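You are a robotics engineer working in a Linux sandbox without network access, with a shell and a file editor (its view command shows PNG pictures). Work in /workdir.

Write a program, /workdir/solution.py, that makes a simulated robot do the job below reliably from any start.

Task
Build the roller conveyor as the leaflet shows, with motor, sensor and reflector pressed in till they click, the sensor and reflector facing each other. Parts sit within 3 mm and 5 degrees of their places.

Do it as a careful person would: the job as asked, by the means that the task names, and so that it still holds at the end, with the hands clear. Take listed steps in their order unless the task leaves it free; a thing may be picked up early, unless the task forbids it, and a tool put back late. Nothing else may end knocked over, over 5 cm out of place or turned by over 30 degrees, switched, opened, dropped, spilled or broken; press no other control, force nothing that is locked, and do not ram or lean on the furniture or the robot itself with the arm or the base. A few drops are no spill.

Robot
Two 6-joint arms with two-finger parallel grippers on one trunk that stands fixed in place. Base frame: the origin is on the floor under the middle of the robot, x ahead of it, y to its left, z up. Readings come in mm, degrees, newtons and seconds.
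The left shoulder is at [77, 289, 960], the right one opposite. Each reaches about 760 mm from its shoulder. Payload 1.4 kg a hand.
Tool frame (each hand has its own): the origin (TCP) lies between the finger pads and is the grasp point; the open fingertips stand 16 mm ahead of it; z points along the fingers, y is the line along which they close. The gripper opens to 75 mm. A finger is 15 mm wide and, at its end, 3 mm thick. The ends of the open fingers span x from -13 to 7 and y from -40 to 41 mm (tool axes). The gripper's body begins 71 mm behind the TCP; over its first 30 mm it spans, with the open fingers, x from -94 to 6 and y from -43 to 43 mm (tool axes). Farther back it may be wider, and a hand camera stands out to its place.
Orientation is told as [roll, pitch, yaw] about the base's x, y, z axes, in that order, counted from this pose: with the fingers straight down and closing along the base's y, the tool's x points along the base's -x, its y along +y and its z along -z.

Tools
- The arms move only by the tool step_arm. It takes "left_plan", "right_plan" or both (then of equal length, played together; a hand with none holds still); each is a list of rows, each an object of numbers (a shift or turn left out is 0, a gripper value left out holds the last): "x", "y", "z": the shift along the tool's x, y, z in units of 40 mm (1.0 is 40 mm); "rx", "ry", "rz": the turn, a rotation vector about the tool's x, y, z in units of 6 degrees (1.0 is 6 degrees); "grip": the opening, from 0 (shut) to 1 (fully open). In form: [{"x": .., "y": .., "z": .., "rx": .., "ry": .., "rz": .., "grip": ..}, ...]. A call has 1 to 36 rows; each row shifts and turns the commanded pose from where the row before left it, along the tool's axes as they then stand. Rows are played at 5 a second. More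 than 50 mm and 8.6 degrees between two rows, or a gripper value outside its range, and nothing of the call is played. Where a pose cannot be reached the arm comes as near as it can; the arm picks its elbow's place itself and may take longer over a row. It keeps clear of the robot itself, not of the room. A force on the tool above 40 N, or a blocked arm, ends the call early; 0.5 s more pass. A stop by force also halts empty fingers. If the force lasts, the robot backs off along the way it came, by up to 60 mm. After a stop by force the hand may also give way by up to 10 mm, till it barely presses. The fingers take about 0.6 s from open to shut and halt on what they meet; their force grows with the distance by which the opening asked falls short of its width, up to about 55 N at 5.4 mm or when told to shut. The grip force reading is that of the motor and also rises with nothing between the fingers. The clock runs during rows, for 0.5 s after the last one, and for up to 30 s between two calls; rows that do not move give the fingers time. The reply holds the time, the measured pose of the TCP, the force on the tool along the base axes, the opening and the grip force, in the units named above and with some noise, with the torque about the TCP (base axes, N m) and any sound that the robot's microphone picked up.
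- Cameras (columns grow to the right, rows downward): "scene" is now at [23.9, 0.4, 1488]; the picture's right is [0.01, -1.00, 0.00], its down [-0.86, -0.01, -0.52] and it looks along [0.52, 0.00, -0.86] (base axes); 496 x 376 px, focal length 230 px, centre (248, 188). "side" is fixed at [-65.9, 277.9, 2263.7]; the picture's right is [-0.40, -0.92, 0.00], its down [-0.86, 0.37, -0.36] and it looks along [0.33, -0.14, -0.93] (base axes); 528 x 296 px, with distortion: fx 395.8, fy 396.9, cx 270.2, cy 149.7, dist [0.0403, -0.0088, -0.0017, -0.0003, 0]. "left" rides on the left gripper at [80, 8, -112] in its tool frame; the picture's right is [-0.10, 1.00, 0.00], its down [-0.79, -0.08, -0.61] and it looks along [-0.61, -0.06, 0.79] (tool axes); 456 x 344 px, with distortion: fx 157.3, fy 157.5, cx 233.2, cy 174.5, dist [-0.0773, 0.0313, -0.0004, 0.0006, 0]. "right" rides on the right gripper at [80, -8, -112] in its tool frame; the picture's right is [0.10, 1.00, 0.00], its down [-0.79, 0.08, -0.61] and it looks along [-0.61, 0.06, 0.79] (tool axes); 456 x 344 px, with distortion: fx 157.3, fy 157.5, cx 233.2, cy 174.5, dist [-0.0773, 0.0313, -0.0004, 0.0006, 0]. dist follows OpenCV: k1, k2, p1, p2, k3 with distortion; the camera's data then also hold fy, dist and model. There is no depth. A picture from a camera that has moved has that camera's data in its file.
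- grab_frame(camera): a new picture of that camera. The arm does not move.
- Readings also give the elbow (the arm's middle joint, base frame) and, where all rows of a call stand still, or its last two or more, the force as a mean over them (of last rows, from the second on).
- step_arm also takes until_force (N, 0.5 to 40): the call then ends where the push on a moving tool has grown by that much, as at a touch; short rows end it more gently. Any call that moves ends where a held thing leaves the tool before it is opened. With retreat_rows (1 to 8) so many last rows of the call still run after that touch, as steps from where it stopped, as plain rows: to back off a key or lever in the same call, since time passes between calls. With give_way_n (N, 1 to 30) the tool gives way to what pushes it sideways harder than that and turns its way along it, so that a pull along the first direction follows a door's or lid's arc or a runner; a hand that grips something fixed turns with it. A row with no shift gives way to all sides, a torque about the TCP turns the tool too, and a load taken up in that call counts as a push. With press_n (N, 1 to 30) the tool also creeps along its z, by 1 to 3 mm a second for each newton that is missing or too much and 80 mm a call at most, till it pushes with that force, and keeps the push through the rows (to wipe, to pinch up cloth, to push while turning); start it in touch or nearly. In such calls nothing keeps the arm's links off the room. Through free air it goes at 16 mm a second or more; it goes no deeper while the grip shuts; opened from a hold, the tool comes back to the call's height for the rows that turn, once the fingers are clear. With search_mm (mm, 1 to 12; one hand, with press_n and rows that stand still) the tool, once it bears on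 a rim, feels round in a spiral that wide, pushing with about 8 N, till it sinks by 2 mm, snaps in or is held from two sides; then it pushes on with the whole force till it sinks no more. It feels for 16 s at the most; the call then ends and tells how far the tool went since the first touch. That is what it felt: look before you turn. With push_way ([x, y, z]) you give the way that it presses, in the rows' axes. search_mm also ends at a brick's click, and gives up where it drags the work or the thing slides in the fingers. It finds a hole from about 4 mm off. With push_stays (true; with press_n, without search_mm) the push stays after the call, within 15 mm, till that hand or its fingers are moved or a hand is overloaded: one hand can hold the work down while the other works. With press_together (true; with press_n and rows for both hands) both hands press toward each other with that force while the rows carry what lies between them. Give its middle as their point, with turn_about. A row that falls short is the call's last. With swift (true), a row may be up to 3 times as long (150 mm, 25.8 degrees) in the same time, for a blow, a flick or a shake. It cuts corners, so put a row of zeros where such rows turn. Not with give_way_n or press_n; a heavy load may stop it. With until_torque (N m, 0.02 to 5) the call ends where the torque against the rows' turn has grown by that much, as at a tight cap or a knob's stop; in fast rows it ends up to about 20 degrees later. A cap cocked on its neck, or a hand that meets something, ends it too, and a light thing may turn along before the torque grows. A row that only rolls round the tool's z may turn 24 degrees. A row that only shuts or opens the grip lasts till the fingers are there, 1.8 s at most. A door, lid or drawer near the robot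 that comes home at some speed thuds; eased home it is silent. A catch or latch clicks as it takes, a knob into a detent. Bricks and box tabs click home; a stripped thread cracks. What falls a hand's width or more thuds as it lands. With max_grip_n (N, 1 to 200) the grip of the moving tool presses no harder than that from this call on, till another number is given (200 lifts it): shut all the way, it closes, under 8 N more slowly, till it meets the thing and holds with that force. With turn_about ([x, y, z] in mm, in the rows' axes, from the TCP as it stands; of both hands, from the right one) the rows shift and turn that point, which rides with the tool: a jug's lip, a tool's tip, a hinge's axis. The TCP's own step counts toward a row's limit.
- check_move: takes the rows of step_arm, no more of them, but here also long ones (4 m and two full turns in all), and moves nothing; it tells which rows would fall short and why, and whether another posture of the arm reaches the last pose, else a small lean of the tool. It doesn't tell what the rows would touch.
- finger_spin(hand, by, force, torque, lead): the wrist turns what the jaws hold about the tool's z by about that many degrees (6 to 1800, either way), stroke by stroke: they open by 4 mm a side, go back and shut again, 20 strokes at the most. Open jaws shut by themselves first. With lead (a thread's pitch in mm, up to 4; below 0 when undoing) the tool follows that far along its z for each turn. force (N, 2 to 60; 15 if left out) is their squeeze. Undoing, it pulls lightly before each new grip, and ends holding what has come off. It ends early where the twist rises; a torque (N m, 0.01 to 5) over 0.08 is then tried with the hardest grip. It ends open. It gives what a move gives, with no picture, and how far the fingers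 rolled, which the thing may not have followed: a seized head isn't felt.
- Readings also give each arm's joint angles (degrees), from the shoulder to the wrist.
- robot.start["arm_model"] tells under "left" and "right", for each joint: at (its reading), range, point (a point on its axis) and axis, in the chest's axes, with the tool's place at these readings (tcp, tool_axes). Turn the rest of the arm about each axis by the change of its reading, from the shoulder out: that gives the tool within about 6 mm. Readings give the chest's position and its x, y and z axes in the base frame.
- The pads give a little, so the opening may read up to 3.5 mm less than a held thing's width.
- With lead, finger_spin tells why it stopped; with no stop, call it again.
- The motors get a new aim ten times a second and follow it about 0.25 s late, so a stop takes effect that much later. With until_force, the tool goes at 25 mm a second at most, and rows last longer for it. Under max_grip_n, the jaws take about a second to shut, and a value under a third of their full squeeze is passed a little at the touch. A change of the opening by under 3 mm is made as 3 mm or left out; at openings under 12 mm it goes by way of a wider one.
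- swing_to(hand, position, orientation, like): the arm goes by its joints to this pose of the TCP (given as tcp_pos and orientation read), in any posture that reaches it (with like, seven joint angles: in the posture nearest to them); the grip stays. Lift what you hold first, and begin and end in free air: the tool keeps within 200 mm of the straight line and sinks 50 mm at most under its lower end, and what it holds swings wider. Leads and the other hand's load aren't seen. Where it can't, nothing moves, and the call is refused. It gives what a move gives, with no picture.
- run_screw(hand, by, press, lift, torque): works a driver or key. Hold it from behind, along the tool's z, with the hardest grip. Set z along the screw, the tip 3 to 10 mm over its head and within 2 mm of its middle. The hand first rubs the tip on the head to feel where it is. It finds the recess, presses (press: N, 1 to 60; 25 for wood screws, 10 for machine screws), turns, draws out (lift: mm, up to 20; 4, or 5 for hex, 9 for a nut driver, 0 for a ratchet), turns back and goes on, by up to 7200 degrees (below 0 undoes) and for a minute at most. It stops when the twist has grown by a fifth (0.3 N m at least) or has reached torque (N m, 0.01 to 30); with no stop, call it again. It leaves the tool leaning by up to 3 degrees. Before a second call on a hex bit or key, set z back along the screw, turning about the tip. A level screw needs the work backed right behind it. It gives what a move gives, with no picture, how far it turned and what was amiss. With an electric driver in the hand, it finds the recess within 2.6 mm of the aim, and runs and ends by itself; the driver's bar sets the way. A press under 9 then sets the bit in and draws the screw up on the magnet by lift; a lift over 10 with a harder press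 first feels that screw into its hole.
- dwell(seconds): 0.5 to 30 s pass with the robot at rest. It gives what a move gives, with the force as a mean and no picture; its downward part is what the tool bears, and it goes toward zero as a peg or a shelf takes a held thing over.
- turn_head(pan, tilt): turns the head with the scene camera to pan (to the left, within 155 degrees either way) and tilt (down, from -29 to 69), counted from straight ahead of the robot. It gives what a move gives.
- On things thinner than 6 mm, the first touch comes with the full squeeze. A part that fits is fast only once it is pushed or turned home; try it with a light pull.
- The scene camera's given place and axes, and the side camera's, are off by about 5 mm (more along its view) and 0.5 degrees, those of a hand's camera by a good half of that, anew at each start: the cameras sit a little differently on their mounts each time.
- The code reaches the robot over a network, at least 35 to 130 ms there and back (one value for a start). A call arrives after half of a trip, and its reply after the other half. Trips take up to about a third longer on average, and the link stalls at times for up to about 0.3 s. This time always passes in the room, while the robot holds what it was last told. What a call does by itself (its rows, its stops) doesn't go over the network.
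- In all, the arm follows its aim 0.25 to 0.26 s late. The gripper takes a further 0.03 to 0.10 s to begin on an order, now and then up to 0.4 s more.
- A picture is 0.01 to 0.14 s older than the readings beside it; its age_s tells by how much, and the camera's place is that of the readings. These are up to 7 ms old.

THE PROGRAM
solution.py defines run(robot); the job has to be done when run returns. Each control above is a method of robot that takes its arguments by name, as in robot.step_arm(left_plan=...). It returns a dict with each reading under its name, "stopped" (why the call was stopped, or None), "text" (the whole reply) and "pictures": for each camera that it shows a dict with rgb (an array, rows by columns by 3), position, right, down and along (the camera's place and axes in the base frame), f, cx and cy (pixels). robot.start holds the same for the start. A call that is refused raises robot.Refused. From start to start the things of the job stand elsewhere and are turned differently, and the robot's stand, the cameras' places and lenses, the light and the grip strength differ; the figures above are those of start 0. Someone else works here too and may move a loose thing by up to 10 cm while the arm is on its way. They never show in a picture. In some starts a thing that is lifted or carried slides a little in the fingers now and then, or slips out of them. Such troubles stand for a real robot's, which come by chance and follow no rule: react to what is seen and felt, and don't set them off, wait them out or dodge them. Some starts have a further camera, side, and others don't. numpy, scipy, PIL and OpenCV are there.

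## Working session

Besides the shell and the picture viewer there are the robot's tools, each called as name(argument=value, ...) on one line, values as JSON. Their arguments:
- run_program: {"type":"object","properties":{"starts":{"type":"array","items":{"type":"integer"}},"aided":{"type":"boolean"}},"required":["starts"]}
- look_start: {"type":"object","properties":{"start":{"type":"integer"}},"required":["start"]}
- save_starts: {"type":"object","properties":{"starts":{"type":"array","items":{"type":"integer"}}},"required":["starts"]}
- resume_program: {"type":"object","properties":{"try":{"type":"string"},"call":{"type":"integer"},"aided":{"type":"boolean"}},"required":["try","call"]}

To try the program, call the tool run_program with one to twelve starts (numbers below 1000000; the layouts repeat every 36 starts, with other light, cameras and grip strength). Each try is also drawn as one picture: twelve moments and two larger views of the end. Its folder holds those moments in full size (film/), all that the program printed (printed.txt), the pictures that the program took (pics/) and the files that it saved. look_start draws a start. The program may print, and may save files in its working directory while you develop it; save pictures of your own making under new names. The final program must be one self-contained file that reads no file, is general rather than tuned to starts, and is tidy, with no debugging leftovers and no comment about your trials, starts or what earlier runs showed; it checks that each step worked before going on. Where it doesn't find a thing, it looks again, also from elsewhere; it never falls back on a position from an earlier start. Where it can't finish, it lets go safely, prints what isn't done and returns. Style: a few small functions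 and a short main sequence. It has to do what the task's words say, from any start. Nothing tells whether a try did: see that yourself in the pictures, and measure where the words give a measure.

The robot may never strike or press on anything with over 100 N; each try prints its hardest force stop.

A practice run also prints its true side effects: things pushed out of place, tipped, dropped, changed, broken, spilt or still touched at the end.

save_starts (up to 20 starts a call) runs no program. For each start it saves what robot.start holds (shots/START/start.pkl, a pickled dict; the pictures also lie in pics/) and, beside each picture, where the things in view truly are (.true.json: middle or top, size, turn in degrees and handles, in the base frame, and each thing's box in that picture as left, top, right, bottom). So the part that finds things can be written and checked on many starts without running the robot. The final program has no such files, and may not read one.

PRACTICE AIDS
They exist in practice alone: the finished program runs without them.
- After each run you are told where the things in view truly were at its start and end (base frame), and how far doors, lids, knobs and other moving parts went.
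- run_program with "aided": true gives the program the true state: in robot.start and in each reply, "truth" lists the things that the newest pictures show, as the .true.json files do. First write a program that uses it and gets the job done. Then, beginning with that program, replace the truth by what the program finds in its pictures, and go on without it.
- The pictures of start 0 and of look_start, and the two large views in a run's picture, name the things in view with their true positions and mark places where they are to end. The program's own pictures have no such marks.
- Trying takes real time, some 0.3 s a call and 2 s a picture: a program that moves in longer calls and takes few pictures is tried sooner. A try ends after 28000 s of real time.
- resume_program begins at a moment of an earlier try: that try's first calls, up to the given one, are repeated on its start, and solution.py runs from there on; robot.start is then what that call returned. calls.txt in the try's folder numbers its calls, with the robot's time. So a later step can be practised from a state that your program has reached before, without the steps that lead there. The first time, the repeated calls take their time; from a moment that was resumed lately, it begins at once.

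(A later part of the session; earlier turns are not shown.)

```bash
cd /workdir; cat src/p4_plan.py src/p5_vision.py
```

```text
# ---------------------------------------------------------------- where a hand can go

Bulk = namedtuple('Bulk', 'bulk')
FINGER = [(14.5, -7, 3), (8, -12, 4.3), (0, -16, 5.7), (-11, -24, 7.7), (-23, -35, 12.5), (-36, -49, 18), (-48, -72, 23)]
SWEPT = 6.0                                      # room, in mm, that the bulky parts of an arm keep


def finger_balls(opening):
    """Balls [x, y, z, radius] that fill the fingers; FINGER holds their z, back edge and thickness."""
    balls = np.array([(x, side, z, thick / 2) for z, back, thick in FINGER for side in (-1, 1)
                      for x in np.linspace(back + thick / 2, 5.5 - thick / 2, int((5 - back) / max(thick, 7)) + 2)])
    balls = np.tile(balls, np.shape(opening) + (1, 1))
    balls[..., 1] *= np.expand_dims(opening, -1) / 2 + balls[..., 3]
    return balls


BODY_BALLS = np.array([(x, y, z, 13) for x in range(-84, 0, 20) for y in (-32, -11, 11, 32) for z in (-68, -92)]
                      + [(80, 0, -112, 20), (55, 0, -120, 14), (30, 0, -120, 14), (-44, 0, -130, 45)], float)
BULKY = 7 + len(BODY_BALLS)                      # so many of an arm's balls are not its fingers'


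def moved(T, balls):
    centres = apply(T, balls[..., :3])
    return np.concatenate([centres, np.broadcast_to(balls[..., 3:], centres.shape[:-1] + (1,))], -1)


def arm_balls(chain, q, opening):
    """Balls that fill the arm from the elbow to the fingertips."""
    F = chain.frames(q)
    links = [moved(F[..., 2, :, :], np.array([(x, 0, 60.0, 45) for x in range(60, 250, 45)])),
             moved(F[..., 4, :, :], np.array([(0, 0, 0.0, 42), (45, 0, 0, 38)])), moved(F[..., 6, :, :], BODY_BALLS)]
    links = np.concatenate(links, -2) + [0, 0, 0, SWEPT]
    return np.concatenate([links, moved(F[..., 6, :, :], finger_balls(opening))], -2)


def clearance(balls, things, floor=TABLE):
    """The least gap from each set of balls to the table and these things, if it is under 60 mm."""
    P, r = balls[..., :3].reshape(-1, 3), balls[..., 3].ravel()
    gaps = np.minimum(P[:, 2] - floor - r, 60)
    for thing in things:
        local, bulk = apply(inv(thing.pose), P), thing.kind.bulk
        reach = (np.abs(bulk[:, :3]) + bulk[:, 3:6] + bulk[:, 6:]).max(0)
        near = np.flatnonzero((np.abs(local) - reach).max(1) - r < gaps)
        for box in bulk:
            d = np.abs(local[near] - box[:3]) - box[3:6]
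            gaps[near] = np.minimum(gaps[near], norm(np.maximum(d, 0), axis=1) + np.minimum(d.max(1), 0) - box[6] - r[near])
    return gaps.reshape(balls.shape[:-1]).min(-1)


def screened(eyes, points, things):
    """The share of these points that the things' bulk hides from each eye."""
    hidden = np.zeros((len(eyes), len(points)), bool)
    for thing in things:
        a, b = apply(inv(thing.pose), eyes)[:, None], apply(inv(thing.pose), points)
        for box in thing.kind.bulk:
            t = np.array([(box[:3] + side * (box[3:6] + 0.8 * box[6]) - a) / (b - a + 1e-9) for side in (-1, 1)])
            hidden |= np.maximum(t.min(0).max(-1), 0) < np.minimum(t.max(0).min(-1), 0.98)
    return hidden.mean(1)


GUARDED = np.array([(91, 9, -122, 20, 0), (0, 18, -57, 24, 1), (-36, 0, -52, 53, 0), (-80, 21, -78, 37, 0), (-79, 4, -64, 38, 1),
                    (-1, -4, 9, 25, 1), (1, 7, -29, 24, 1), (-52, 0, -125, 47, 0)], float)      # balls; some ride on a finger
KEEP_OUT = Thing(Bulk(np.array([(0, 0, 827, 147, 430, 27, 0)])), np.eye(4))


def off_mount(arm, q, openings):
    """The gap between a hand and the robot's mount by the robot's own reckoning. It refuses to close that."""
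    balls = GUARDED[:, :4] + np.multiply.outer(np.outer(openings / 2, GUARDED[:, 4]), [0, 1, 0, 0])
    return clearance(moved(arm.model.pose(arm.as_read(q)), np.hstack([balls, balls * [1, -1, 1, 1]])), [KEEP_OUT], 0)


def strain(chain, q):
    """Grows as joints come near their limits or the arm gets straight; infinite beyond."""
    low = np.maximum(chain.low + 5, [-100, -35, -66, -180, -70, -180])
    room = np.minimum(q - low, np.minimum(chain.high - 5, [100, 100, 80, 0, 70, 180]) - q)
    cost = np.maximum(1 - room / [18, 18, 21, 18, 18, 18], 0) ** 2 @ [4, 4, 24, 4, 4, 4] + (q[..., 5] / 120) ** 2 / 2
    return np.where((room > 0).all(-1), cost, np.inf)


def effort(arm, poses, openings, things, safety=0.8):
    """The cost of having the tool at these poses: strain, and nearness to things."""
    q = arm.chain.solve(poses).reshape(-1, 6)
    openings = np.broadcast_to(openings, poses.shape[:-2]).ravel()
    cost = strain(arm.chain, q)
    cost[np.abs(poses[..., 2, 1]).ravel() > 0.62] = np.inf      # one finger would be under the part
    reached = np.flatnonzero(np.isfinite(cost))
    shaky = [t for t in things if t.kind in (FRAME, STOP, SENSOR, REFLECTOR) and not t.fitted]
    for some in np.split(reached, range(500, len(reached), 500)):
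        balls = arm_balls(arm.chain, q[some], openings[some])
        gaps = clearance(balls, things) - safety
        cost[some] += np.where(gaps > -3, 3 * np.maximum(1 - gaps / 4.2, 0) ** 2 - 12 * np.minimum(gaps, 0), np.inf)
        some, bulky = some[gaps > -3], balls[gaps > -3, :BULKY]
        cost[some] += 12 * np.maximum(1 - clearance(np.hstack([bulky, bulky + [0, 0, 25, 0]]), shaky, 0) / 22, 0) ** 2
        some = some[(bulky[..., 0] - bulky[..., 3]).min(1) < 230]
        cost[some] += 14 * np.maximum(1 - off_mount(arm, q[some], openings[some]) / 15, 0) ** 2
    return cost.reshape(poses.shape[:-2])


# ---------------------------------------------------------------- which grasp takes a part to its place

REGRASP = 6.0                                    # the cost of setting a part down again

Take = namedtuple('Take', 'cost arm grasp tool opening')


def opened(width, margin):
    return np.minimum(width + 2 * margin, 75)


def best_take(arms, part, after, things):
    """The cheapest way to grasp the part, given what each arm and grasp will cost afterwards."""
    kind, best = part.kind, Take(np.inf, arms[0], 0, None, None)
    exact = part.pose @ kind.grips
    pads = exact @ shift(z=PAD)
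    about = flat(*pads[:, :3, 3].T, np.degrees(np.arctan2(pads[:, 0, 1], -pads[:, 1, 1])))
    drawbacks = kind.costs + 8 * screened((exact @ shift(80, 0, -112))[:, :3, 3], part.spots(), things)
    np.add.at(drawbacks, part.failed, 3)
    for lean, skew, extra in kind.slack:
        tools = about @ turn('z', skew) @ turn('x', lean) @ inv(about) @ exact
        for (arm, later), (margin, penalty) in itertools.product(zip(arms, after), ((10, 0), (5, 1))):
            cost = later + drawbacks + extra + penalty
            worth = np.flatnonzero(cost < best.cost)
            wide = opened(kind.widths[worth], margin + abs(skew) / 3 + abs(lean) / 5)
            cost = cost[worth] + effort(arm, tools[worth], wide, things + [part])
            if (cost < best.cost).any():
                i = cost.argmin()
                best = Take(cost[i], arm, worth[i], tools[worth[i]], wide[i])
    return best


def put_costs(arms, kind, places, things):
    """The cost of letting go at each of these poses of the part, by place, arm and grasp."""
    return np.stack([effort(arm, places[:, None] @ kind.grips, opened(kind.widths, 4), things) for arm in arms], 1)


def free_places(part, things, rim):
    """Poses in which the part could be set down: for each turn and each strip of the table, where there is most room."""
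    x, y = np.moveaxis(np.mgrid[250:601:25, -475:575:25], 0, -1).reshape(-1, 7, 6, 2).swapaxes(0, 1).reshape(7, -1, 2).T
    planes, balls, places = Solid('table', rim[::20, :2], 0, 1).planes[:-2], part.kind.balls, [np.zeros((0, 4, 4))]
    rests = [r for r in part.kind.rests if r[2, 2] > 0.9 or r[2, 2] > part.pose[2, 2] - 0.5 and norm(r[2, :3] - part.pose[2, :3]) < 1.7]
    for rest, yaw in itertools.product(rests, range(0, 360, 30)):
        poses = flat(x, y, TABLE, yaw) @ rest
        spread = moved(poses, balls[::len(balls) // 24])
        room = clearance(spread, things, 0)
        inside = (planes[:, 3] - apply(poses, balls[::len(balls) // 12, :3]) @ planes[:, :3].T).min((-1, -2))
        worth = np.where((room > 18) & (inside > 35), room + np.minimum(inside, 80) / 4 - np.hypot(x - 370, y) / 8, -np.inf)
        places.append(poses[worth.argmax(0), np.arange(7)][np.isfinite(worth.max(0))])
    return np.concatenate(places)


class Plan:
    """What it costs to bring a part to one of its seats, from each way of holding it."""

    def __init__(self, cell, part, seats, entry):
        self.arms, self.things, self.rim = cell.arms, cell.besides(part), cell.rim
        self.part, self.seats, self.entry = part, seats, entry
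        grips, openings = part.kind.grips, opened(part.kind.widths, 4)
        self.seated = np.array([self.seating(arm, grips, openings).min(0) for arm in self.arms])

    def seating(self, arm, tools, openings, safety=0.8):
        """The cost of putting the part in, by seat and grasp."""
        poses = self.seats[:, None] @ tools
        above = arm.chain.solve(shift(z=self.entry) @ poses)
        loose = 4 * (openings > 50)      # held by its ends, a part may roll in the fingers
        return effort(arm, poses, openings, self.things, safety) + strain(arm.chain, above) / 2 + loose

    def detours(self):
        """Poses for letting go over the table, the cost of going on from each, and the cost of that way by grasp."""
        kind, spots = self.part.kind, free_places(self.part, self.things, self.rim)
        again = put_costs(self.arms, kind, spots, self.things) + kind.costs + REGRASP
        places = np.concatenate([spots @ tip for tip, _ in kind.tips])
        extra = np.repeat([cost for _, cost in kind.tips], len(spots))
        puts, held = put_costs(self.arms, kind, places, self.things), np.inf
        for _ in range(3):
            onward = np.tile((again + np.minimum(held, self.seated)).min((1, 2)), len(kind.tips)) + extra
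            held = (puts + onward[:, None, None]).min(0, initial=np.inf)
        return places, onward, held

    def take(self):
        """The grasp to begin with: one that also suits a seat, or else one that leads there by way of the table."""
        take = best_take(self.arms, self.part, self.seated, self.things)
        if take.cost > REGRASP + 3:
            take = best_take(self.arms, self.part, np.minimum(self.seated, self.detours()[2]), self.things)
        return take
# ---------------------------------------------------------------- fitting shapes to the edges in pictures

def camera_pose(picture):
    u, _, v = np.linalg.svd(np.array([picture[k] for k in ('right', 'down', 'along')]).T)
    T = shift(*picture['position'])
    T[:3, :3] = u @ v
    return T


class View:
    """A picture with its camera, and a mask of the pixels that show the room."""

    def __init__(self, picture):
        self.rgb, self.pose = picture['rgb'], camera_pose(picture)
        self.f = np.array([picture['f'], picture.get('fy', picture['f'])])
        self.centre = np.array([picture['cx'], picture['cy']]) - 0.5
        self.dist = np.array(picture.get('dist', np.zeros(5)), float)
        self.light = cv2.GaussianBlur(255 * (self.rgb.astype(np.float32) / 255) ** 2, (0, 0), 0.6)
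        rows, columns = np.indices(self.rgb.shape[:2])
        self.mask = np.uint8(norm((np.dstack([columns, rows]) - self.centre) / self.f, axis=2) < 1.25)
        self.mask[:3] = self.mask[-3:] = self.mask[:, :3] = self.mask[:, -3:] = 0

    def pixels(self, points, pose=None):
        x, y, z = np.moveaxis(apply(inv(self.pose if pose is None else pose), points), -1, 0)
        x, y = np.clip(np.array([x, y]) / np.maximum(z, 1e-3), -9, 9)
        r = np.minimum(x * x + y * y, 4)
        k1, k2, p1, p2, k3 = self.dist
        g = 1 + r * (k1 + r * (k2 + r * k3))
        return np.stack([x * g + 2 * p1 * x * y + p2 * (r + 2 * x * x),
                         y * g + p1 * (r + 2 * y * y) + 2 * p2 * x * y], -1) * self.f + self.centre

    def outline(self, points, mask, value=0, grow=2):
        """Paint the outline of a convex body into a mask."""
        hull = cv2.convexHull(self.pixels(points).round().astype(np.int32))
        cv2.fillConvexPoly(mask, hull, value)
        cv2.polylines(mask, [hull], True, value, 2 * grow + 1)

    def cover(self, balls):
        """Mask out what lies behind these balls."""
        star = np.array(list(itertools.product((-1, 0, 1), repeat=3)))
        star = star / np.maximum(norm(star, axis=1), 1)[:, None]
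        for ball in balls[apply(inv(self.pose), balls[:, :3])[:, 2] > balls[:, 3] + 10]:
            self.outline(ball[:3] + (ball[3] + 2) * star, self.mask, grow=1)


def sample(image, pixels, how=cv2.INTER_LINEAR):
    grid = np.atleast_3d(pixels.T).T if pixels.ndim == 2 else pixels
    values = cv2.remap(image, np.ascontiguousarray(grid, np.float32), None, how) if pixels.size else image[:1, :0]
    return values[0] if pixels.ndim == 2 else values


def unhidden(view, points, things):
    """Which of these points the camera can see past the hand and the things."""
    seen = sample(view.mask, view.pixels(points), cv2.INTER_NEAREST) > 0
    for thing in things:
        shape, back = thing.kind.shape, inv(thing.pose)
        eye, local = (back @ view.pose)[:3, 3], apply(back, points)
        rays = (local - eye) / norm(local - eye, axis=1)[:, None]
        near = np.flatnonzero(seen & (norm(np.cross(rays, shape.middle - eye), axis=1) < shape.radius))
        if len(near):
            seen[near] = ~shape.hides(eye, local[near])
    return seen


Edges = namedtuple('Edges', 'points tangents lengths sizes')


def visible_edges(view, group, others=()):
    """The edge points of a group of things that show in a view. Creases count less than outlines."""
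    rows = []
    for thing in group:
        shape = thing.kind.shape
        a, b = (((inv(thing.pose) @ view.pose)[:3, 3] - shape.points) * shape.normals).sum(-1)
        shown = np.where(shape.smooth, a * b < 0, (a > 0) | (b > 0))
        rows.append(np.c_[apply(thing.pose, shape.points), shape.tangents @ thing.pose[:3, :3].T, shape.lengths,
                          np.where((a * b < 0) | shape.drawn, 1, 0.3)][shown])
    rows = np.concatenate(rows)
    rows = rows[unhidden(view, rows[:, :3], [*group, *others])]
    return Edges(rows[:, :3], rows[:, 3:6], rows[:, 6], rows[:, 7])


def nearest_edge(view, pixels, normals, blur):
    """How far along each normal the likeliest edge lies, and how far to trust it."""
    steps = np.arange(-int(2.5 * blur + 2), int(2.5 * blur + 2) + 0.1, 0.5)
    lines, aside = pixels[:, None] + steps[:, None] * normals[:, None], normals[:, None, ::-1] * [-1.2, 1.2]
    light = sum(sample(view.light, lines + k * aside) for k in (-1, 0, 1)) / 3
    slope = norm(light[:, 2:] - light[:, :-2], axis=2) / 1.73
    a, b, c = slope[:, :-2], slope[:, 1:-1], slope[:, 2:]
    peak = (b > a) & (b >= c)
    offsets = steps[2:-2] + 0.25 * peak * (c - a) / np.maximum(2 * b - a - c, 1e-6)
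    contrast = b / (2 * light[:, 2:-2].mean(2) + 12.5)
    trust = peak * contrast ** 2 / (contrast ** 2 + 0.035 ** 2) * np.exp(-0.5 * (offsets / blur) ** 2)
    rank = trust * np.sqrt(contrast)
    best = np.arange(len(rank)), rank.argmax(1)
    return offsets[best], trust[best] * rank[best] / (rank.sum(1) + 1e-9)


Match = namedtuple('Match', 'slopes offsets weights size')


def match(view, edges, motion, frame, blur):
    """Compare edge points, moved by a motion, with the picture. Slopes are pixels per twist of the moved frame."""
    if not len(edges.points):
        return Match(np.zeros((0, 6)), np.zeros(0), np.zeros(0), 0.0)
    local, frame = apply(inv(frame), edges.points), motion @ frame
    pixels = view.pixels(apply(frame, local + 0.1 * np.eye(4)[:, None, 1:]))
    pixels, slopes = pixels[0], np.moveaxis(pixels[1:] - pixels[0], 0, -1) * 10
    along = (slopes @ (edges.tangents @ (inv(motion) @ frame)[:3, :3])[..., None])[..., 0]
    scale = norm(along, axis=1) + 1e-9
    normals = along[:, ::-1] * [1, -1] / scale[:, None]
    offsets, trust = nearest_edge(view, pixels, normals, blur)
    across, sizes = (normals[:, None] @ slopes)[:, 0], edges.sizes * np.minimum(scale * edges.lengths / 3, 1.5)
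    return Match(np.c_[across, np.cross(local, across)], offsets, trust * sizes, sizes.sum())


Fit = namedtuple('Fit', 'motion quality size information')
COARSE, FINE = (5, 5, 3.5, 3.5, 2.5, 2, 1.4, 1, 1), (2, 1.4, 1.4, 1, 1, 1)


def doubt(view, frame):
    """The covariance that remains however many edges one view matches: mostly of the distance."""
    sight = np.r_[(inv(frame) @ view.pose)[:3, 3], 0, 0, 0]
    return np.diag(np.repeat([0.3, 0.017], 3) ** 2) + np.outer(sight, sight) * 0.02 ** 2


def fit(views, group, frame, leeway, blurs=FINE, others=(), edges=None, wary=False):
    """The motion that lays a group of things onto their edges in the views.

    The leeway tells how far, in mm and degrees along the axes of the frame, the group is likely to be off."""
    prior, state = np.diag(1 / (np.array(leeway) * np.repeat([1, np.pi / 180], 3)) ** 2), np.eye(4)
    edges = edges or [visible_edges(view, group, others) for view in views]
    for blur in blurs:
        matches = [match(view, e, frame @ state @ inv(frame), frame, blur) for view, e in zip(views, edges)]
        information, pull = np.zeros((6, 6)), -prior @ untwist(state)
        for view, m in zip(views, matches):
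            weighted = m.slopes.T * m.weights / blur ** 2
            weighted = np.linalg.solve(np.eye(6) + wary * weighted @ m.slopes @ doubt(view, frame), weighted)
            information, pull = information + weighted @ m.slopes, pull + weighted @ m.offsets
        state = state @ twist(np.linalg.solve(information + prior, pull))
    size = sum(m.size for m in matches)
    return Fit(frame @ state @ inv(frame), sum(m.weights.sum() for m in matches) / (size + 1e-9), size, information)
```

```bash
cd /workdir; cat src/p6_hand.py src/p7_find.py
```

```text
# ---------------------------------------------------------------- an arm with its camera

def finger_edges(opening):
    """Points on the fingers' outlines, in the tool's frame."""
    rows = []
    for a, b, count in (((4.9, 2.9, 16), (5.3, 7.7, -11.3), 6), ((5.3, 7.7, -11.3), (5.4, 22.9, -48), 10),
                        ((-12.2, -0.14, 8.8), (-49, 1.9, -32), 12)):
        for side in (1, -1):
            ends = (np.array([a, b]) + [0, opening / 2, 0]) * [1, side, 1]
            step = (ends[1] - ends[0]) / count
            rows += [np.r_[ends[0] + (k + 0.5) * step, step / norm(step), norm(step), 1] for k in range(count)]
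    rows = np.array(rows)
    return Edges(rows[:, :3], rows[:, 3:6], rows[:, 6], rows[:, 7])


SHOULDER, WRIST = np.eye(6)[[1, 5]]
SCATTER = np.array([0.08, 0.15, 0.18, 0.14, 0.08, 0.08])     # degrees by which a joint misses a small move


class Arm(Drive):
    """An arm whose readings are corrected by what its camera has seen. Poses and joints here are the true ones."""

    def __init__(self, robot, side):
        super().__init__(robot, side)
        self.chain = Chain(robot.start, side)
        self.mount = inv(self.model.pose(self.reading)) @ camera_pose(robot.start['pictures'][side])
        self.errors = np.zeros(24)    # joint offsets, their sag under the arm's weight, camera's and base's misplacement
        self.table = None            # the table's colour to this camera
        self.load = None             # the thing in the hand
        self.grasp = None            # which of its grasps that is
        self.hold = None             # its pose in the tool's frame
        self.partner = None          # the other arm

    def true_joints(self, q, errors=None):
        errors = self.errors if errors is None else errors
        weight = self.model.levers(q, (self.model.pose(q) @ shift(-40, 0, -90))[..., :3, 3])[..., 2]
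        return q + errors[:6] + errors[6:12] * weight / 400

    def camera(self, q, errors=None):
        errors = self.errors if errors is None else errors
        base = self.model.place @ twist(errors[18:]) @ inv(self.model.place)
        return base @ self.model.pose(self.true_joints(q, errors)) @ twist(errors[12:18]) @ self.mount

    def as_read(self, joints):
        q = joints - self.errors[:6]
        return q + joints - self.true_joints(q)

    @property
    def joints(self):
        return self.true_joints(self.q)

    @property
    def pose(self):
        return self.chain.pose(self.joints)

    @property
    def held(self):
        return self.pose @ self.hold

    def balls(self, postures):
        return arm_balls(self.chain, np.array(postures), np.full(len(postures), self.width + 2))

    def room(self, postures, opening, things):
        """The least gap to the things in each posture."""
        openings = np.full(len(postures), opening)
        return np.minimum(clearance(arm_balls(self.chain, postures, openings), things),
                          np.maximum(off_mount(self, postures, openings) - 3, 0.5))

    def body(self, postures, margin=0):
        """The room that this arm takes up in some postures, as a thing for the other arm to keep clear of."""
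        upper = moved(self.chain.frames(postures[0])[1], np.array([(0, 0, z, 55.0) for z in (90, 180, 264)]))
        balls = np.r_[upper, self.balls(postures)[:, np.r_[:BULKY, BULKY:115:4]].reshape(-1, 4)]
        return Thing(Bulk(np.c_[balls[:, :3], 0 * balls[:, :3], balls[:, 3] + margin]), np.eye(4))

    def look(self):
        """A view from the hand's camera, with both hands masked out."""
        view = View(self.robot.grab_frame(camera=self.side)['pictures'][self.side])
        q = self.model.solve(view.pose @ inv(self.mount))
        self.accept(q if np.abs(q - self.reading).max() < 3 else self.reading)
        view.q, view.opening, view.pose = self.q, self.width, self.camera(self.q)
        for side in (1, -1):
            finger = [(x, side * (self.width / 2 + y), z) for z, back, thick in [(16, -6, 3)] + FINGER[3:] + [(-58, -94, 26)]
                      for x in (back, 5.5) for y in (0, thick)]
            view.outline(apply(self.pose, np.array(finger)), view.mask, grow=1)
        view.outline(apply(self.pose, box('black', (-94, 8), 46, (-101, -55)).corners), view.mask)
        view.cover(self.partner.balls([self.partner.joints])[0])
        return view

    def joints_for(self, poses):
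        joints = self.chain.solve(np.array(poses))
        if np.isnan(joints).any():
            raise Trouble(f'the {self.side} arm does not reach')
        return joints

    def glide(self, poses, bend=None):
        """Move the tool through these poses."""
        self.follow(self.as_read(np.array(paced([self.joints, *self.joints_for(poses)], 3))), bend=bend)

    def pressing(self, force):
        """The bend of the joints that makes the held part push with this force."""
        return self.bend(np.array(force, float), self.hold[:3, 3])

    def miss(self, goal, point):
        """The twist, about a point, that is still wanting to a pose."""
        return untwist(shift(*-point) @ goal @ inv(self.pose) @ shift(*point))

    def nudge(self, goal, point, within, arms, way=(0, 0, 1)):
        """Move the tool towards a pose, as judged at a point, with those joints that are worth their scatter.

        Turns count with the arms as levers; a miss along the way on which the tool will come down counts little.
        Return False if it is near enough already."""
        scale = np.diag([1, 1, 0.5 if way[2] == 1 else 0.2, *arms])
        scale[:2, 2] = -np.divide(way[:2], way[2])
        levers, miss = scale @ self.chain.levers(self.joints, point).T * np.pi / 180, scale @ self.miss(goal, point)
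        if norm(miss) < within:
            return False
        options = []
        for used in np.array(list(itertools.product((0, 1), repeat=6))[1:]):
            step = np.linalg.lstsq(levers * used, miss, rcond=None)[0]
            options.append((norm(levers @ step - miss) ** 2 + norm(levers * used * SCATTER) ** 2, step))
        self.follow(paced([self.q, self.q + min(options, key=lambda option: option[0])[1]], 3))
        note('nudge', miss[:3], miss[3:], list(min(options, key=lambda option: option[0])[1]))  #dbg
        return True

    def settle(self, goal, within, arms=(20, 20, 20)):
        for round_ in range(5):
            self.nudge(goal, goal[:3, 3], within * max(1, round_ - 1), arms)

    def rub(self, force):
        """Press the held part down while a growing sideways force circles round, so that it finds its way in."""
        angles, sizes = np.arange(30) * 0.63, np.r_[np.linspace(1, 2.6, 27), 1.5, 0.5, 0]
        self.push(*[self.pressing((size * np.cos(a), size * np.sin(a), -force)) + WRIST * size * np.sin(1.5 * a) / 3
                    for a, size in zip(angles, sizes)])

    def dip(self, depth, point):
        """Lower a point on the tool by the shoulder alone. The other joints stay stuck, so the way is exact."""
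        angle = np.degrees(-depth / self.chain.levers(self.joints, point)[1, 2])
        self.follow(np.linspace(self.q, self.q + SHOULDER * angle, 5)[1:], bend=0)

    def over(self, tool, height):
        """The pose at a height over a tool pose, drawn in if need be."""
        return self.chain.pose(self.raised(self.joints_for(tool), tool[2, 3] + height)[-1]) if height > 0 else shift(z=height) @ tool

    def rise(self, height, opening=None):
        path = self.raised(self.joints, self.pose[2, 3] + height)
        self.follow(self.as_read(np.array(paced(path, 3))), opening)
        if self.lost:
            self.swing(self.q)

    def raised(self, joints, height):
        """Postures that lift the tool straight up to a height, drawn in as far as the arm's length asks."""
        T, path = self.chain.pose(joints), [joints]
        inward = self.chain.base[:2] - T[:2, 3]
        pulls = np.outer(np.arange(0, 200, 3), inward / norm(inward)).T
        for rise in np.linspace(0, height - T[2, 3], max(0, int(np.ceil((height - T[2, 3]) / 35))) + 1)[1:]:
            options = self.chain.solve(shift(*pulls, rise) @ T)
            path += list(np.clip(options[options[:, 2] > min(joints[2] + rise / 10, -54)][:1], self.chain.low + 4, self.chain.high - 4))
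        return path

    def tucked(self, joints):
        T = shift(*self.chain.base[:2], 0) @ turn('z', joints[0]) @ flat(340, 0, TABLE + 250, joints[5] * -1) @ DOWN
        return self.chain.solve(T)

    def route(self, goal, things):
        """The lowest way to these joints on which the arm and its load keep clear of all things."""
        options = [(height, ()) for height in (0, 90, 140, 190, 250)] + [(250, tucks) for tucks in ((0,), (1,), (0, 1))]
        best, partner = (-np.inf, None), self.partner.body([self.partner.joints], 15)
        for height, tucks in options:
            up, down = self.raised(self.joints, TABLE + height), self.raised(goal, TABLE + height)[::-1]
            corners = [up[-1]] + [self.tucked((self.joints, goal)[i]) for i in tucks] + [down[0]]
            across = np.concatenate([np.linspace(a, b, int(np.abs(b - a).max() / 1.5) + 2)
                                     for a, b in zip(corners, corners[1:])])
            room = np.minimum(self.room(across, self.width + 2, things),
                              clearance(self.balls([*up, *across[::2], *down]), [partner], 0).min())
            if self.load:
                room = np.minimum(room, clearance(moved(self.chain.pose(across) @ self.hold, self.load.kind.balls), things))
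            if room.min() > best[0]:
                best = room.min(), paced(up, 5) + paced(corners) + paced(down, 5)
            if room.min() > 35:
                break
        if best[0] < 0:
            raise Trouble(f'no clear way for the {self.side} arm')
        return best[1]

    def travel(self, pose, things, opening=None):
        self.bias = self.bias * (0.2 if gap(self.pose, pose)[0] > 200 else 1)
        self.follow(self.as_read(np.array(self.route(self.joints_for(pose), things))), opening)
        if self.lost or not self.load and self.room([self.joints], self.width, things) > 30:
            self.swing(self.q)

    def rest_pose(self):
        side = np.sign(self.chain.base[1])
        return flat(200, 560 * side, 980, 60 * side) @ DOWN


def viewpoint(arm, points, distance, things, screens, swivel=0, slant=20, safety=25, across=None):
    """A clear and easy tool pose from which the camera sees some points past the screens, and its cost.

    The view is to come from a side (swivel), or else to cross another line of sight."""
    target = points.mean(0)
    heading = np.degrees(np.arctan2(*(target - arm.chain.base)[1::-1]))
    yaw, pitch, aim, scale = (v.ravel() for v in np.meshgrid(range(-90, 91, 15), range(-56, 33, 8), (2, 12, 22), (1, 1.2, 1.5, 1.9)))
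    eye = shift(*arm.mount[:3, 3]) @ turn('y', -aim) @ shift(z=distance * scale)
    poses = shift(*target) @ turn('z', heading + yaw) @ turn('y', pitch) @ DOWN @ shift(*-eye[:, :3, 3].T)
    eyes = (poses @ arm.mount)[:, :3, 3]
    if across is None:
        cost = ((aim - pitch - slant) / 15) ** 2 + ((yaw - swivel) / 35) ** 2 + 10 * (scale - 1)
    else:
        cost = ((aim - pitch - slant) / 25) ** 2 + 12 * ((eyes - target) @ across / (distance * scale)) ** 2 + 5 * (scale - 1)
    cost += ((aim - 14) / 15) ** 2 + strain(arm.chain, arm.chain.solve(poses))
    best = np.inf, 0
    for some in np.split(np.argsort(cost), range(200, len(cost), 200)):
        if cost[some[0]] < best[0]:
            total = cost[some] + effort(arm, poses[some], 75, things, safety) + 12 * screened(eyes[some], points, screens)
            best = min(best, (total.min(), some[total.argmin()]))
    return poses[best[1]], best[0]


# ---------------------------------------------------------------- calibration on the bed

ERROR_MEANS = np.r_[np.zeros(7), -0.25, -0.2, -0.6, -1.2, np.zeros(9), -3, 0, -0.014, 0]
ERROR_SPREADS = np.r_[1.5, 0.8, 0.8, 2.5, 2.5, 2.5, 0.01, 0.2, 0.25, 0.3, 0.8, 0.01,
                      3, 3, 3, 0.004, 0.004, 0.004, 11, 9, 3, 0.006, 0.006, 1e-4]

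Sighting = namedtuple('Sighting', 'q relative root')     # joints as read, the bed from the camera, and its weight


def root_of(information):
    return np.linalg.cholesky(information + 1e-9 * np.eye(6)).T


def sight_bed(view, bed, others):
    """Where the camera sees the bed, when the arm may still be some degrees off."""
    leeway, eye, fits = (15, 15, 15, 4, 4, 4), view.pose, []
    for a, b in sorted(itertools.product(range(-9, 10, 3), repeat=2), key=norm):
        view.pose = eye @ turn('x', a) @ turn('y', b)
        found = fit([view], [bed], bed.pose, leeway, COARSE, others)
        fits.append((found.quality * found.size, inv(found.motion) @ view.pose))
        if found.quality > 0.65 and found.size > 100:
            break
    view.pose = max(fits, key=lambda f: f[0])[1]
    found = fit([view], [bed], bed.pose, leeway, FINE, others)
    view.pose = inv(found.motion) @ view.pose
    return Sighting(view.q, inv(view.pose) @ bed.pose, root_of(found.information)) if found.quality > 0.55 else None


def sight_fingers(arm, views):
    """How the camera sits on the hand, from the fingers' outlines: a twist and its weight."""
    views = [copy.copy(view) for view in views]
    for view in views:
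        view.pose = arm.mount
    found = fit(views, [], np.eye(4), (2, 2, 3, 0.25, 0.25, 0.25), COARSE[2:] + FINE[3:],
                edges=[finger_edges(view.opening) for view in views])
    return untwist(inv(found.motion)), root_of(found.information) * np.sqrt(3 / len(views))


def calibrate(arm, sightings, fingers, bed):
    """Set the arm's errors so that it puts the bed where that is, from every viewpoint."""
    def misfit(errors):
        cameras = arm.camera(np.array([s.q for s in sightings]), errors)
        rows = [0.5 * s.root @ untwist(inv(camera @ s.relative) @ bed.pose) for s, camera in zip(sightings, cameras)]
        return np.concatenate(rows + [fingers[1] @ (errors[12:18] - fingers[0]), (errors - ERROR_MEANS) / ERROR_SPREADS])

    slopes = np.array([misfit(arm.errors + step) for step in np.diag(ERROR_SPREADS) / 100] - misfit(arm.errors)).T * 100
    for _ in range(8):
        rest = misfit(arm.errors)
        pull = slopes.T / np.sqrt(1 + (rest / 2) ** 2)
        arm.errors = arm.errors - ERROR_SPREADS * np.linalg.solve(pull @ slopes, pull @ rest)
    arm.chain.place = arm.model.place @ twist(arm.errors[18:])


BED_VIEWS = [(360, 0, 20), (300, 60, 40), (300, -60, 40), (270, 70, 0), (270, -70, 0), (250, 0, 45), (250, 0, -5),
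             (230, 90, 22), (230, -90, 22)]      # distance, swivel and slant


def learn_arm(arm, bed, things):
    """Look at the bed from all sides and calibrate the arm. Return whether enough views have shown it."""
    views, sightings = [], []
    for distance, swivel, slant in BED_VIEWS:
        pose, cost = viewpoint(arm, bed.middle[None], distance, things, [], swivel, slant, 20 if len(sightings) > 1 else 50)
        if np.isfinite(cost):
            with contextlib.suppress(Trouble):
                arm.travel(pose, things)
            views.append(arm.look())
            sighting = sight_bed(views[-1], bed, [t for t in things if t is not bed])
            if sighting:
                sightings.append(sighting)
                calibrate(arm, sightings, sight_fingers(arm, views), bed)
    arm.table = table_colour(views)
    return len(sightings) > 3



# ---------------------------------------------------------------- finding things on the table

COLOURS = {      # lightness and its spread, redness and greenness (all as against the table's), and how telling it is
    'table': (0, 0.1, 0, 0, 0), 'paper': (0.05, 0.2, -0.05, -0.01, 1), 'steel': (-0.4, 0.4, -0.04, -0.008, 0.5),
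    'slate': (-0.7, 0.2, -0.09, -0.02, 3), 'black': (-1.4, 0.4, -0.05, -0.015, 0.8), 'wood': (-0.45, 0.3, 0.11, -0.01, 1),
    'yellow': (-0.35, 0.45, 0.28, 0.09, 1), 'red': (-0.9, 0.45, 0.35, -0.15, 1.5), 'orange': (-0.7, 0.45, 0.39, -0.07, 1.5),
    'green': (-0.7, 0.4, -0.14, 0.22, 3), 'blue': (-0.7, 0.45, -0.32, -0.09, 1.5)}
HOLDERS = CRADLE, STAND
WORK_AREA = np.array([(150, -620), (800, 680)])


def grid(area, step, z):
    x, y = np.meshgrid(*[np.arange(low, high, step) for low, high in area.T], indexing='ij')
    return np.dstack([x, y, 0 * x + z])


def table_colour(views):
    points = grid(WORK_AREA + [(80, 150), (-200, -150)], 20, TABLE).reshape(-1, 3)
    return np.median(np.concatenate([sample(v.rgb, v.pixels(points[unhidden(v, points, [])])) for v in views]), 0)


def likeness(rgb, colour):
    """How like a colour these pixels are, from 0 to 1; they are given in units of the table's colour."""
    light, spread, redness, greenness, _ = COLOURS[colour]
    r, g, b = np.moveaxis(rgb, -1, 0)
    total, hue = r + g + b + 0.15, complex(redness, greenness)
    off = ((r - b + 1j * (g - (r + b) / 2)) / total - hue) * np.exp(-1j * np.angle(hue))
    along, across = off.real / (0.014 + 0.3 * abs(hue)), off.imag / (0.012 + 0.07 * abs(hue))
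    return np.exp(-0.5 * (((np.log(total / 3.15) - light) / spread) ** 2 + along ** 2 + across ** 2))


def balance(view, table):
    """Give a view its colours in units of the table's, with broad light and shade evened out."""
    rgb = np.float32(view.rgb / table)
    grey = rgb.mean(2) + 1e-3
    bare = likeness(rgb / grey[..., None], 'table') * view.mask * np.minimum(grey, 1) ** 4
    shade = cv2.blur(bare * grey + 0.01, (41, 41)) / cv2.blur(bare + 0.01, (41, 41))
    view.tones = rgb / shade[..., None]


def evidence(view, pixels, feature):
    """For a colour: 1 where it shows, -1 on the bare table, else 0. For 'edge': the doubled direction of slopes."""
    if feature == 'edge':
        dx, dy = np.gradient(np.log(sample(view.light, pixels) @ np.ones(3, np.float32) + 12))
        return (dx + 1j * dy) ** 2 / (dx * dx + dy * dy + 0.01)
    rgb = sample(view.tones, pixels)
    return np.log((likeness(rgb, feature) + 0.05) / (likeness(rgb, 'table') + 0.05)) / 3


def table_rim(view):
    """Points all round the table's top."""
    points = grid(WORK_AREA + [(-50, -150), (250, 150)], 6, TABLE)
    bare = np.uint8(likeness(sample(view.tones, view.pixels(points)), 'table') > 0.03)
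    _, labels, stats, _ = cv2.connectedComponentsWithStats(cv2.erode(bare, np.ones((3, 3))))
    hull = cv2.convexHull(np.float32(points[labels == 1 + stats[1:, 4].argmax(), :2]))[:, 0]
    rim = np.linspace(hull, np.roll(hull, -1, 0), 20, axis=1).reshape(-1, 2)
    return np.c_[rim, np.full(len(rim), TABLE)]


def rivals(kind, things):
    """The things with which this kind cannot share a place: parts may lie on the wooden holders."""
    return [t for t in things if t.kind not in HOLDERS or kind in HOLDERS]


def unexplained(view, rim, things):
    """A mask of the pixels on the table that none of these things accounts for."""
    mask = cv2.fillPoly(0 * view.mask, [np.int32(view.pixels(rim))], 1) & view.mask
    for thing in things:
        for solid in thing.kind.shape.solids:
            corners = apply(thing.pose, solid.corners)
            if apply(inv(view.pose), corners)[:, 2].min() > 10:
                view.outline(corners, mask, grow=1)
    return mask


def probes(shape, rest):
    """Rows of a point, the feature to look for there, and its weight."""
    def some(rows, count):
        return rows[np.random.default_rng(0).permutation(len(rows))[:count]]

    rows, shares = [], {c: COLOURS[c][4] for c in shape.colours}
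    for colour, share in shares.items():
        points = some(shape.patches[shape.colours == colour, :3], 48 // len(shares))
        rows += [(point, colour, share / sum(shares.values()) / len(points)) for point in apply(rest, points)]
    edges = np.c_[apply(rest, shape.points), shape.tangents @ rest[:3, :3].T]
    edges = some(edges[np.abs(edges[:, 5]) < 0.1], 50)
    return rows + [(e[:3], 'edge', -complex(e[3], -e[4]) ** 2 * 1.2 / len(edges)) for e in edges]


def layer(views, masks, points, features):
    """Maps of the views' mean evidence for some features on a level grid of points."""
    maps, count = dict.fromkeys(features, 0), 1
    for view, mask in zip(views, masks):
        pixels = view.pixels(points)
        count += sample(view.mask, pixels, cv2.INTER_NEAREST)
        for feature in features:
            maps[feature] += sample(mask, pixels, cv2.INTER_NEAREST) * evidence(view, pixels, feature)
    return {f: np.complex64(m / count) for f, m in maps.items()}


def proposals(views, kind, area, rim, things, count):
    """Try a kind of thing in every resting pose within an area; return the likeliest distinct poses."""
    radius, span = kind.shape.radius, 40 if kind is LEAFLET else 90 if kind.half_turn else 180
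    step = max(4, radius / 28)
    margin = int(1.5 * norm(kind.shape.corners[:, :2], axis=1).max() / step) + int(kind.shape.corners.max() / step)
    spots, wide = grid(area, step, TABLE), grid(area + np.array([[-margin], [margin + 1]]) * step, step, TABLE)
    masks, found = [unexplained(view, rim, rivals(kind, things)) for view in views], []
    for rest in kind.rests:
        points, features, weights = (np.array(column) for column in zip(*probes(kind.shape, rest)))
        levels = np.round(points[:, 2] / (1.5 * step)) * 1.5 * step
        layers = {z: layer(views, masks, wide + [0, 0, z + 3], set(features[levels == z])) for z in set(levels)}
        for yaw in np.arange(-span, span, min(12, 80 * step / radius)):
            cells = np.round(apply(turn('z', yaw), points)[:, :2] / step).astype(int) + margin
            turned = np.complex64(weights * np.exp(-2j * np.radians(yaw) * (features == 'edge')))
            total = sum(layers[z][feature][i:i + spots.shape[0], j:j + spots.shape[1]] * weight
                        for (i, j), z, feature, weight in zip(cells, levels, features, turned)).real.copy()
            peaks = np.flatnonzero(total == cv2.dilate(total, np.ones((5, 5))))
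            found += [(total.flat[i], flat(*spots.reshape(-1, 3)[i], yaw) @ rest)
                      for i in peaks[np.argsort(-total.flat[peaks])[:4]]]
    chosen = []
    for _, pose in sorted(found, key=lambda f: -f[0]):
        if len(chosen) < count and all(distance(kind, pose, other) > 3 * step + 0.15 * radius for other in chosen):
            chosen.append(pose)
    return chosen


def distance(kind, A, B):
    """How far the corners of a thing move between two poses."""
    corners = kind.shape.corners
    return min(norm(apply(A @ turn('z', 180 * half), corners) - apply(B, corners), axis=1).max()
               for half in {0, kind.half_turn})


def rested(kind, pose, things):
    """The nearest pose in which a thing lies flat, on the table or on a wooden holder. On the bed it may lie anyhow."""
    rest = min(kind.rests, key=lambda r: norm(r[2, :3] - pose[2, :3]))
    level = flat(0, 0, 0, yaw_of(pose @ inv(rest))) @ rest
    middle = apply(pose, kind.shape.middle[None])
    under = {t.kind for t in things if t.kind in (BED, *HOLDERS)
             and t.kind.shape.holds(apply(inv(t.pose), middle) * [1, 1, 0] + [0, 0, -1 if t.kind is BED else 1])[0]}
    if BED in under:
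        return pose
    return shift(*(middle - apply(level, kind.shape.middle[None]))[0, :2], TABLE + 8 * bool(under)) @ level


def shown_patches(view, thing, others):
    """The pixels of the patches on a thing's faces, and how large each one shows."""
    patches = thing.kind.shape.patches
    points, normals = apply(thing.pose, patches[:, :3]), patches[:, 3:6] @ thing.pose[:3, :3].T
    areas = np.maximum(((view.pose[:3, 3] - points) * normals).sum(1), 0) * patches[:, 6]
    return view.pixels(points), areas * unhidden(view, points, [thing, *others]) + 1e-9


def colour_support(view, thing, others):
    """The mean evidence for a thing's colours where a view shows its faces."""
    (pixels, areas), colours = shown_patches(view, thing, others), thing.kind.shape.colours
    support = {c: evidence(view, pixels[colours == c], c) @ areas[colours == c] / (areas[colours == c].sum() + 1)
               for c in np.unique(colours)}
    mean = np.average([0.35, *support.values()], weights=[0.7] + [COLOURS[colour][4] for colour in support]) - 0.35
    return max(mean, -0.15) if thing.kind is FRAME else mean      # a frame may mirror the table


def marking_support(view, thing, others):
    """How the red light from a thing's faces correlates with its marking."""
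    if not thing.kind.marking:
        return 0
    (pixels, areas), colours = shown_patches(view, thing, others), thing.kind.shape.colours
    spread = np.cov(colours == thing.kind.marking[0], np.log(sample(view.light, pixels)[:, 0] + 2),
                    aweights=areas * np.isin(colours, thing.kind.marking))
    return spread[0, 1] / np.sqrt((spread[0, 0] + 0.002) * (spread[1, 1] + 0.05))


def examine(view, kind, pose, others):
    """Fit a resting thing to a view from about this pose; return it with a score from about 0 to 2."""
    thing = Thing(kind, rested(kind, pose, others))
    found = fit([view], [thing], shift(*thing.middle), (6, 6, 1.5, 0.5, 0.5, 500 / kind.shape.radius), COARSE[2:8], others)
    thing.pose = found.motion @ thing.pose
    crowded = clearance(moved(thing.pose, kind.balls), rivals(kind, others), 0) < -6
    edges = visible_edges(view, [thing], others)
    shown = np.sqrt(edges.lengths @ edges.sizes / (kind.shape.lengths @ np.where(kind.shape.smooth, 0.1, 0.45)))
    return thing, (found.quality + colour_support(view, thing, others)) * shown - crowded


def scan(view, kind, pose, others):
    """Examine a pose, and others along the thing's length, of which its long edges tell nothing."""
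    shifts = [x for x in (0, -8, 8, -16, 16, -24, 24, -40, 40) if abs(x) < kind.shape.radius / 3]
    found = [examine(view, kind, pose @ shift(x), others) for x in shifts]
    return found[np.argmax([score - 0.04 * bool(x) for (_, score), x in zip(found, shifts)])]


def judge(views, kind, pose, others):
    """Examine a pose in the three views that show it best."""
    points = apply(pose, kind.shape.points[::8])
    worth = np.array([unhidden(v, points, others).mean() * v.f[0] / norm(v.pose[:3, 3] - pose[:3, 3]) for v in views]) ** 2
    best = np.argsort(-worth)[:3]
    things, scores = zip(*[examine(views[i], kind, pose, others) for i in best])
    return things[np.argmax(scores * worth[best] ** 0.2)], np.average(scores, weights=worth[best] + 1e-9)


def find(views, kind, area, rim, others, count=4):
    """The best match for a kind of thing within an area, and its score."""
    found = [judge(views, kind, pose, others) for pose in proposals(views, kind, area, rim, others, count)]
    best = max(found, key=lambda f: f[1])
    return max([best] + [judge(views, kind, best[0].pose @ twin, others) for twin in kind.twins[1:]], key=lambda f: f[1])


def orient(view, part, others):
    """Tell which way round a part lies, by this view and the earlier ones. Return whether that has changed."""
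    twins = [scan(view, part.kind, part.pose @ twin, others) for twin in part.kind.twins]
    votes = part.votes + np.array([score + marking_support(view, thing, others) for thing, score in twins])
    note('twins', [t[1] for t in twins], [marking_support(view, t[0], others) for t in twins], list(votes))  #dbg
    best = votes.argmax()
    part.pose, part.votes = twins[best][0].pose if best else part.pose, np.roll(votes, -best)
    return best > 0
```

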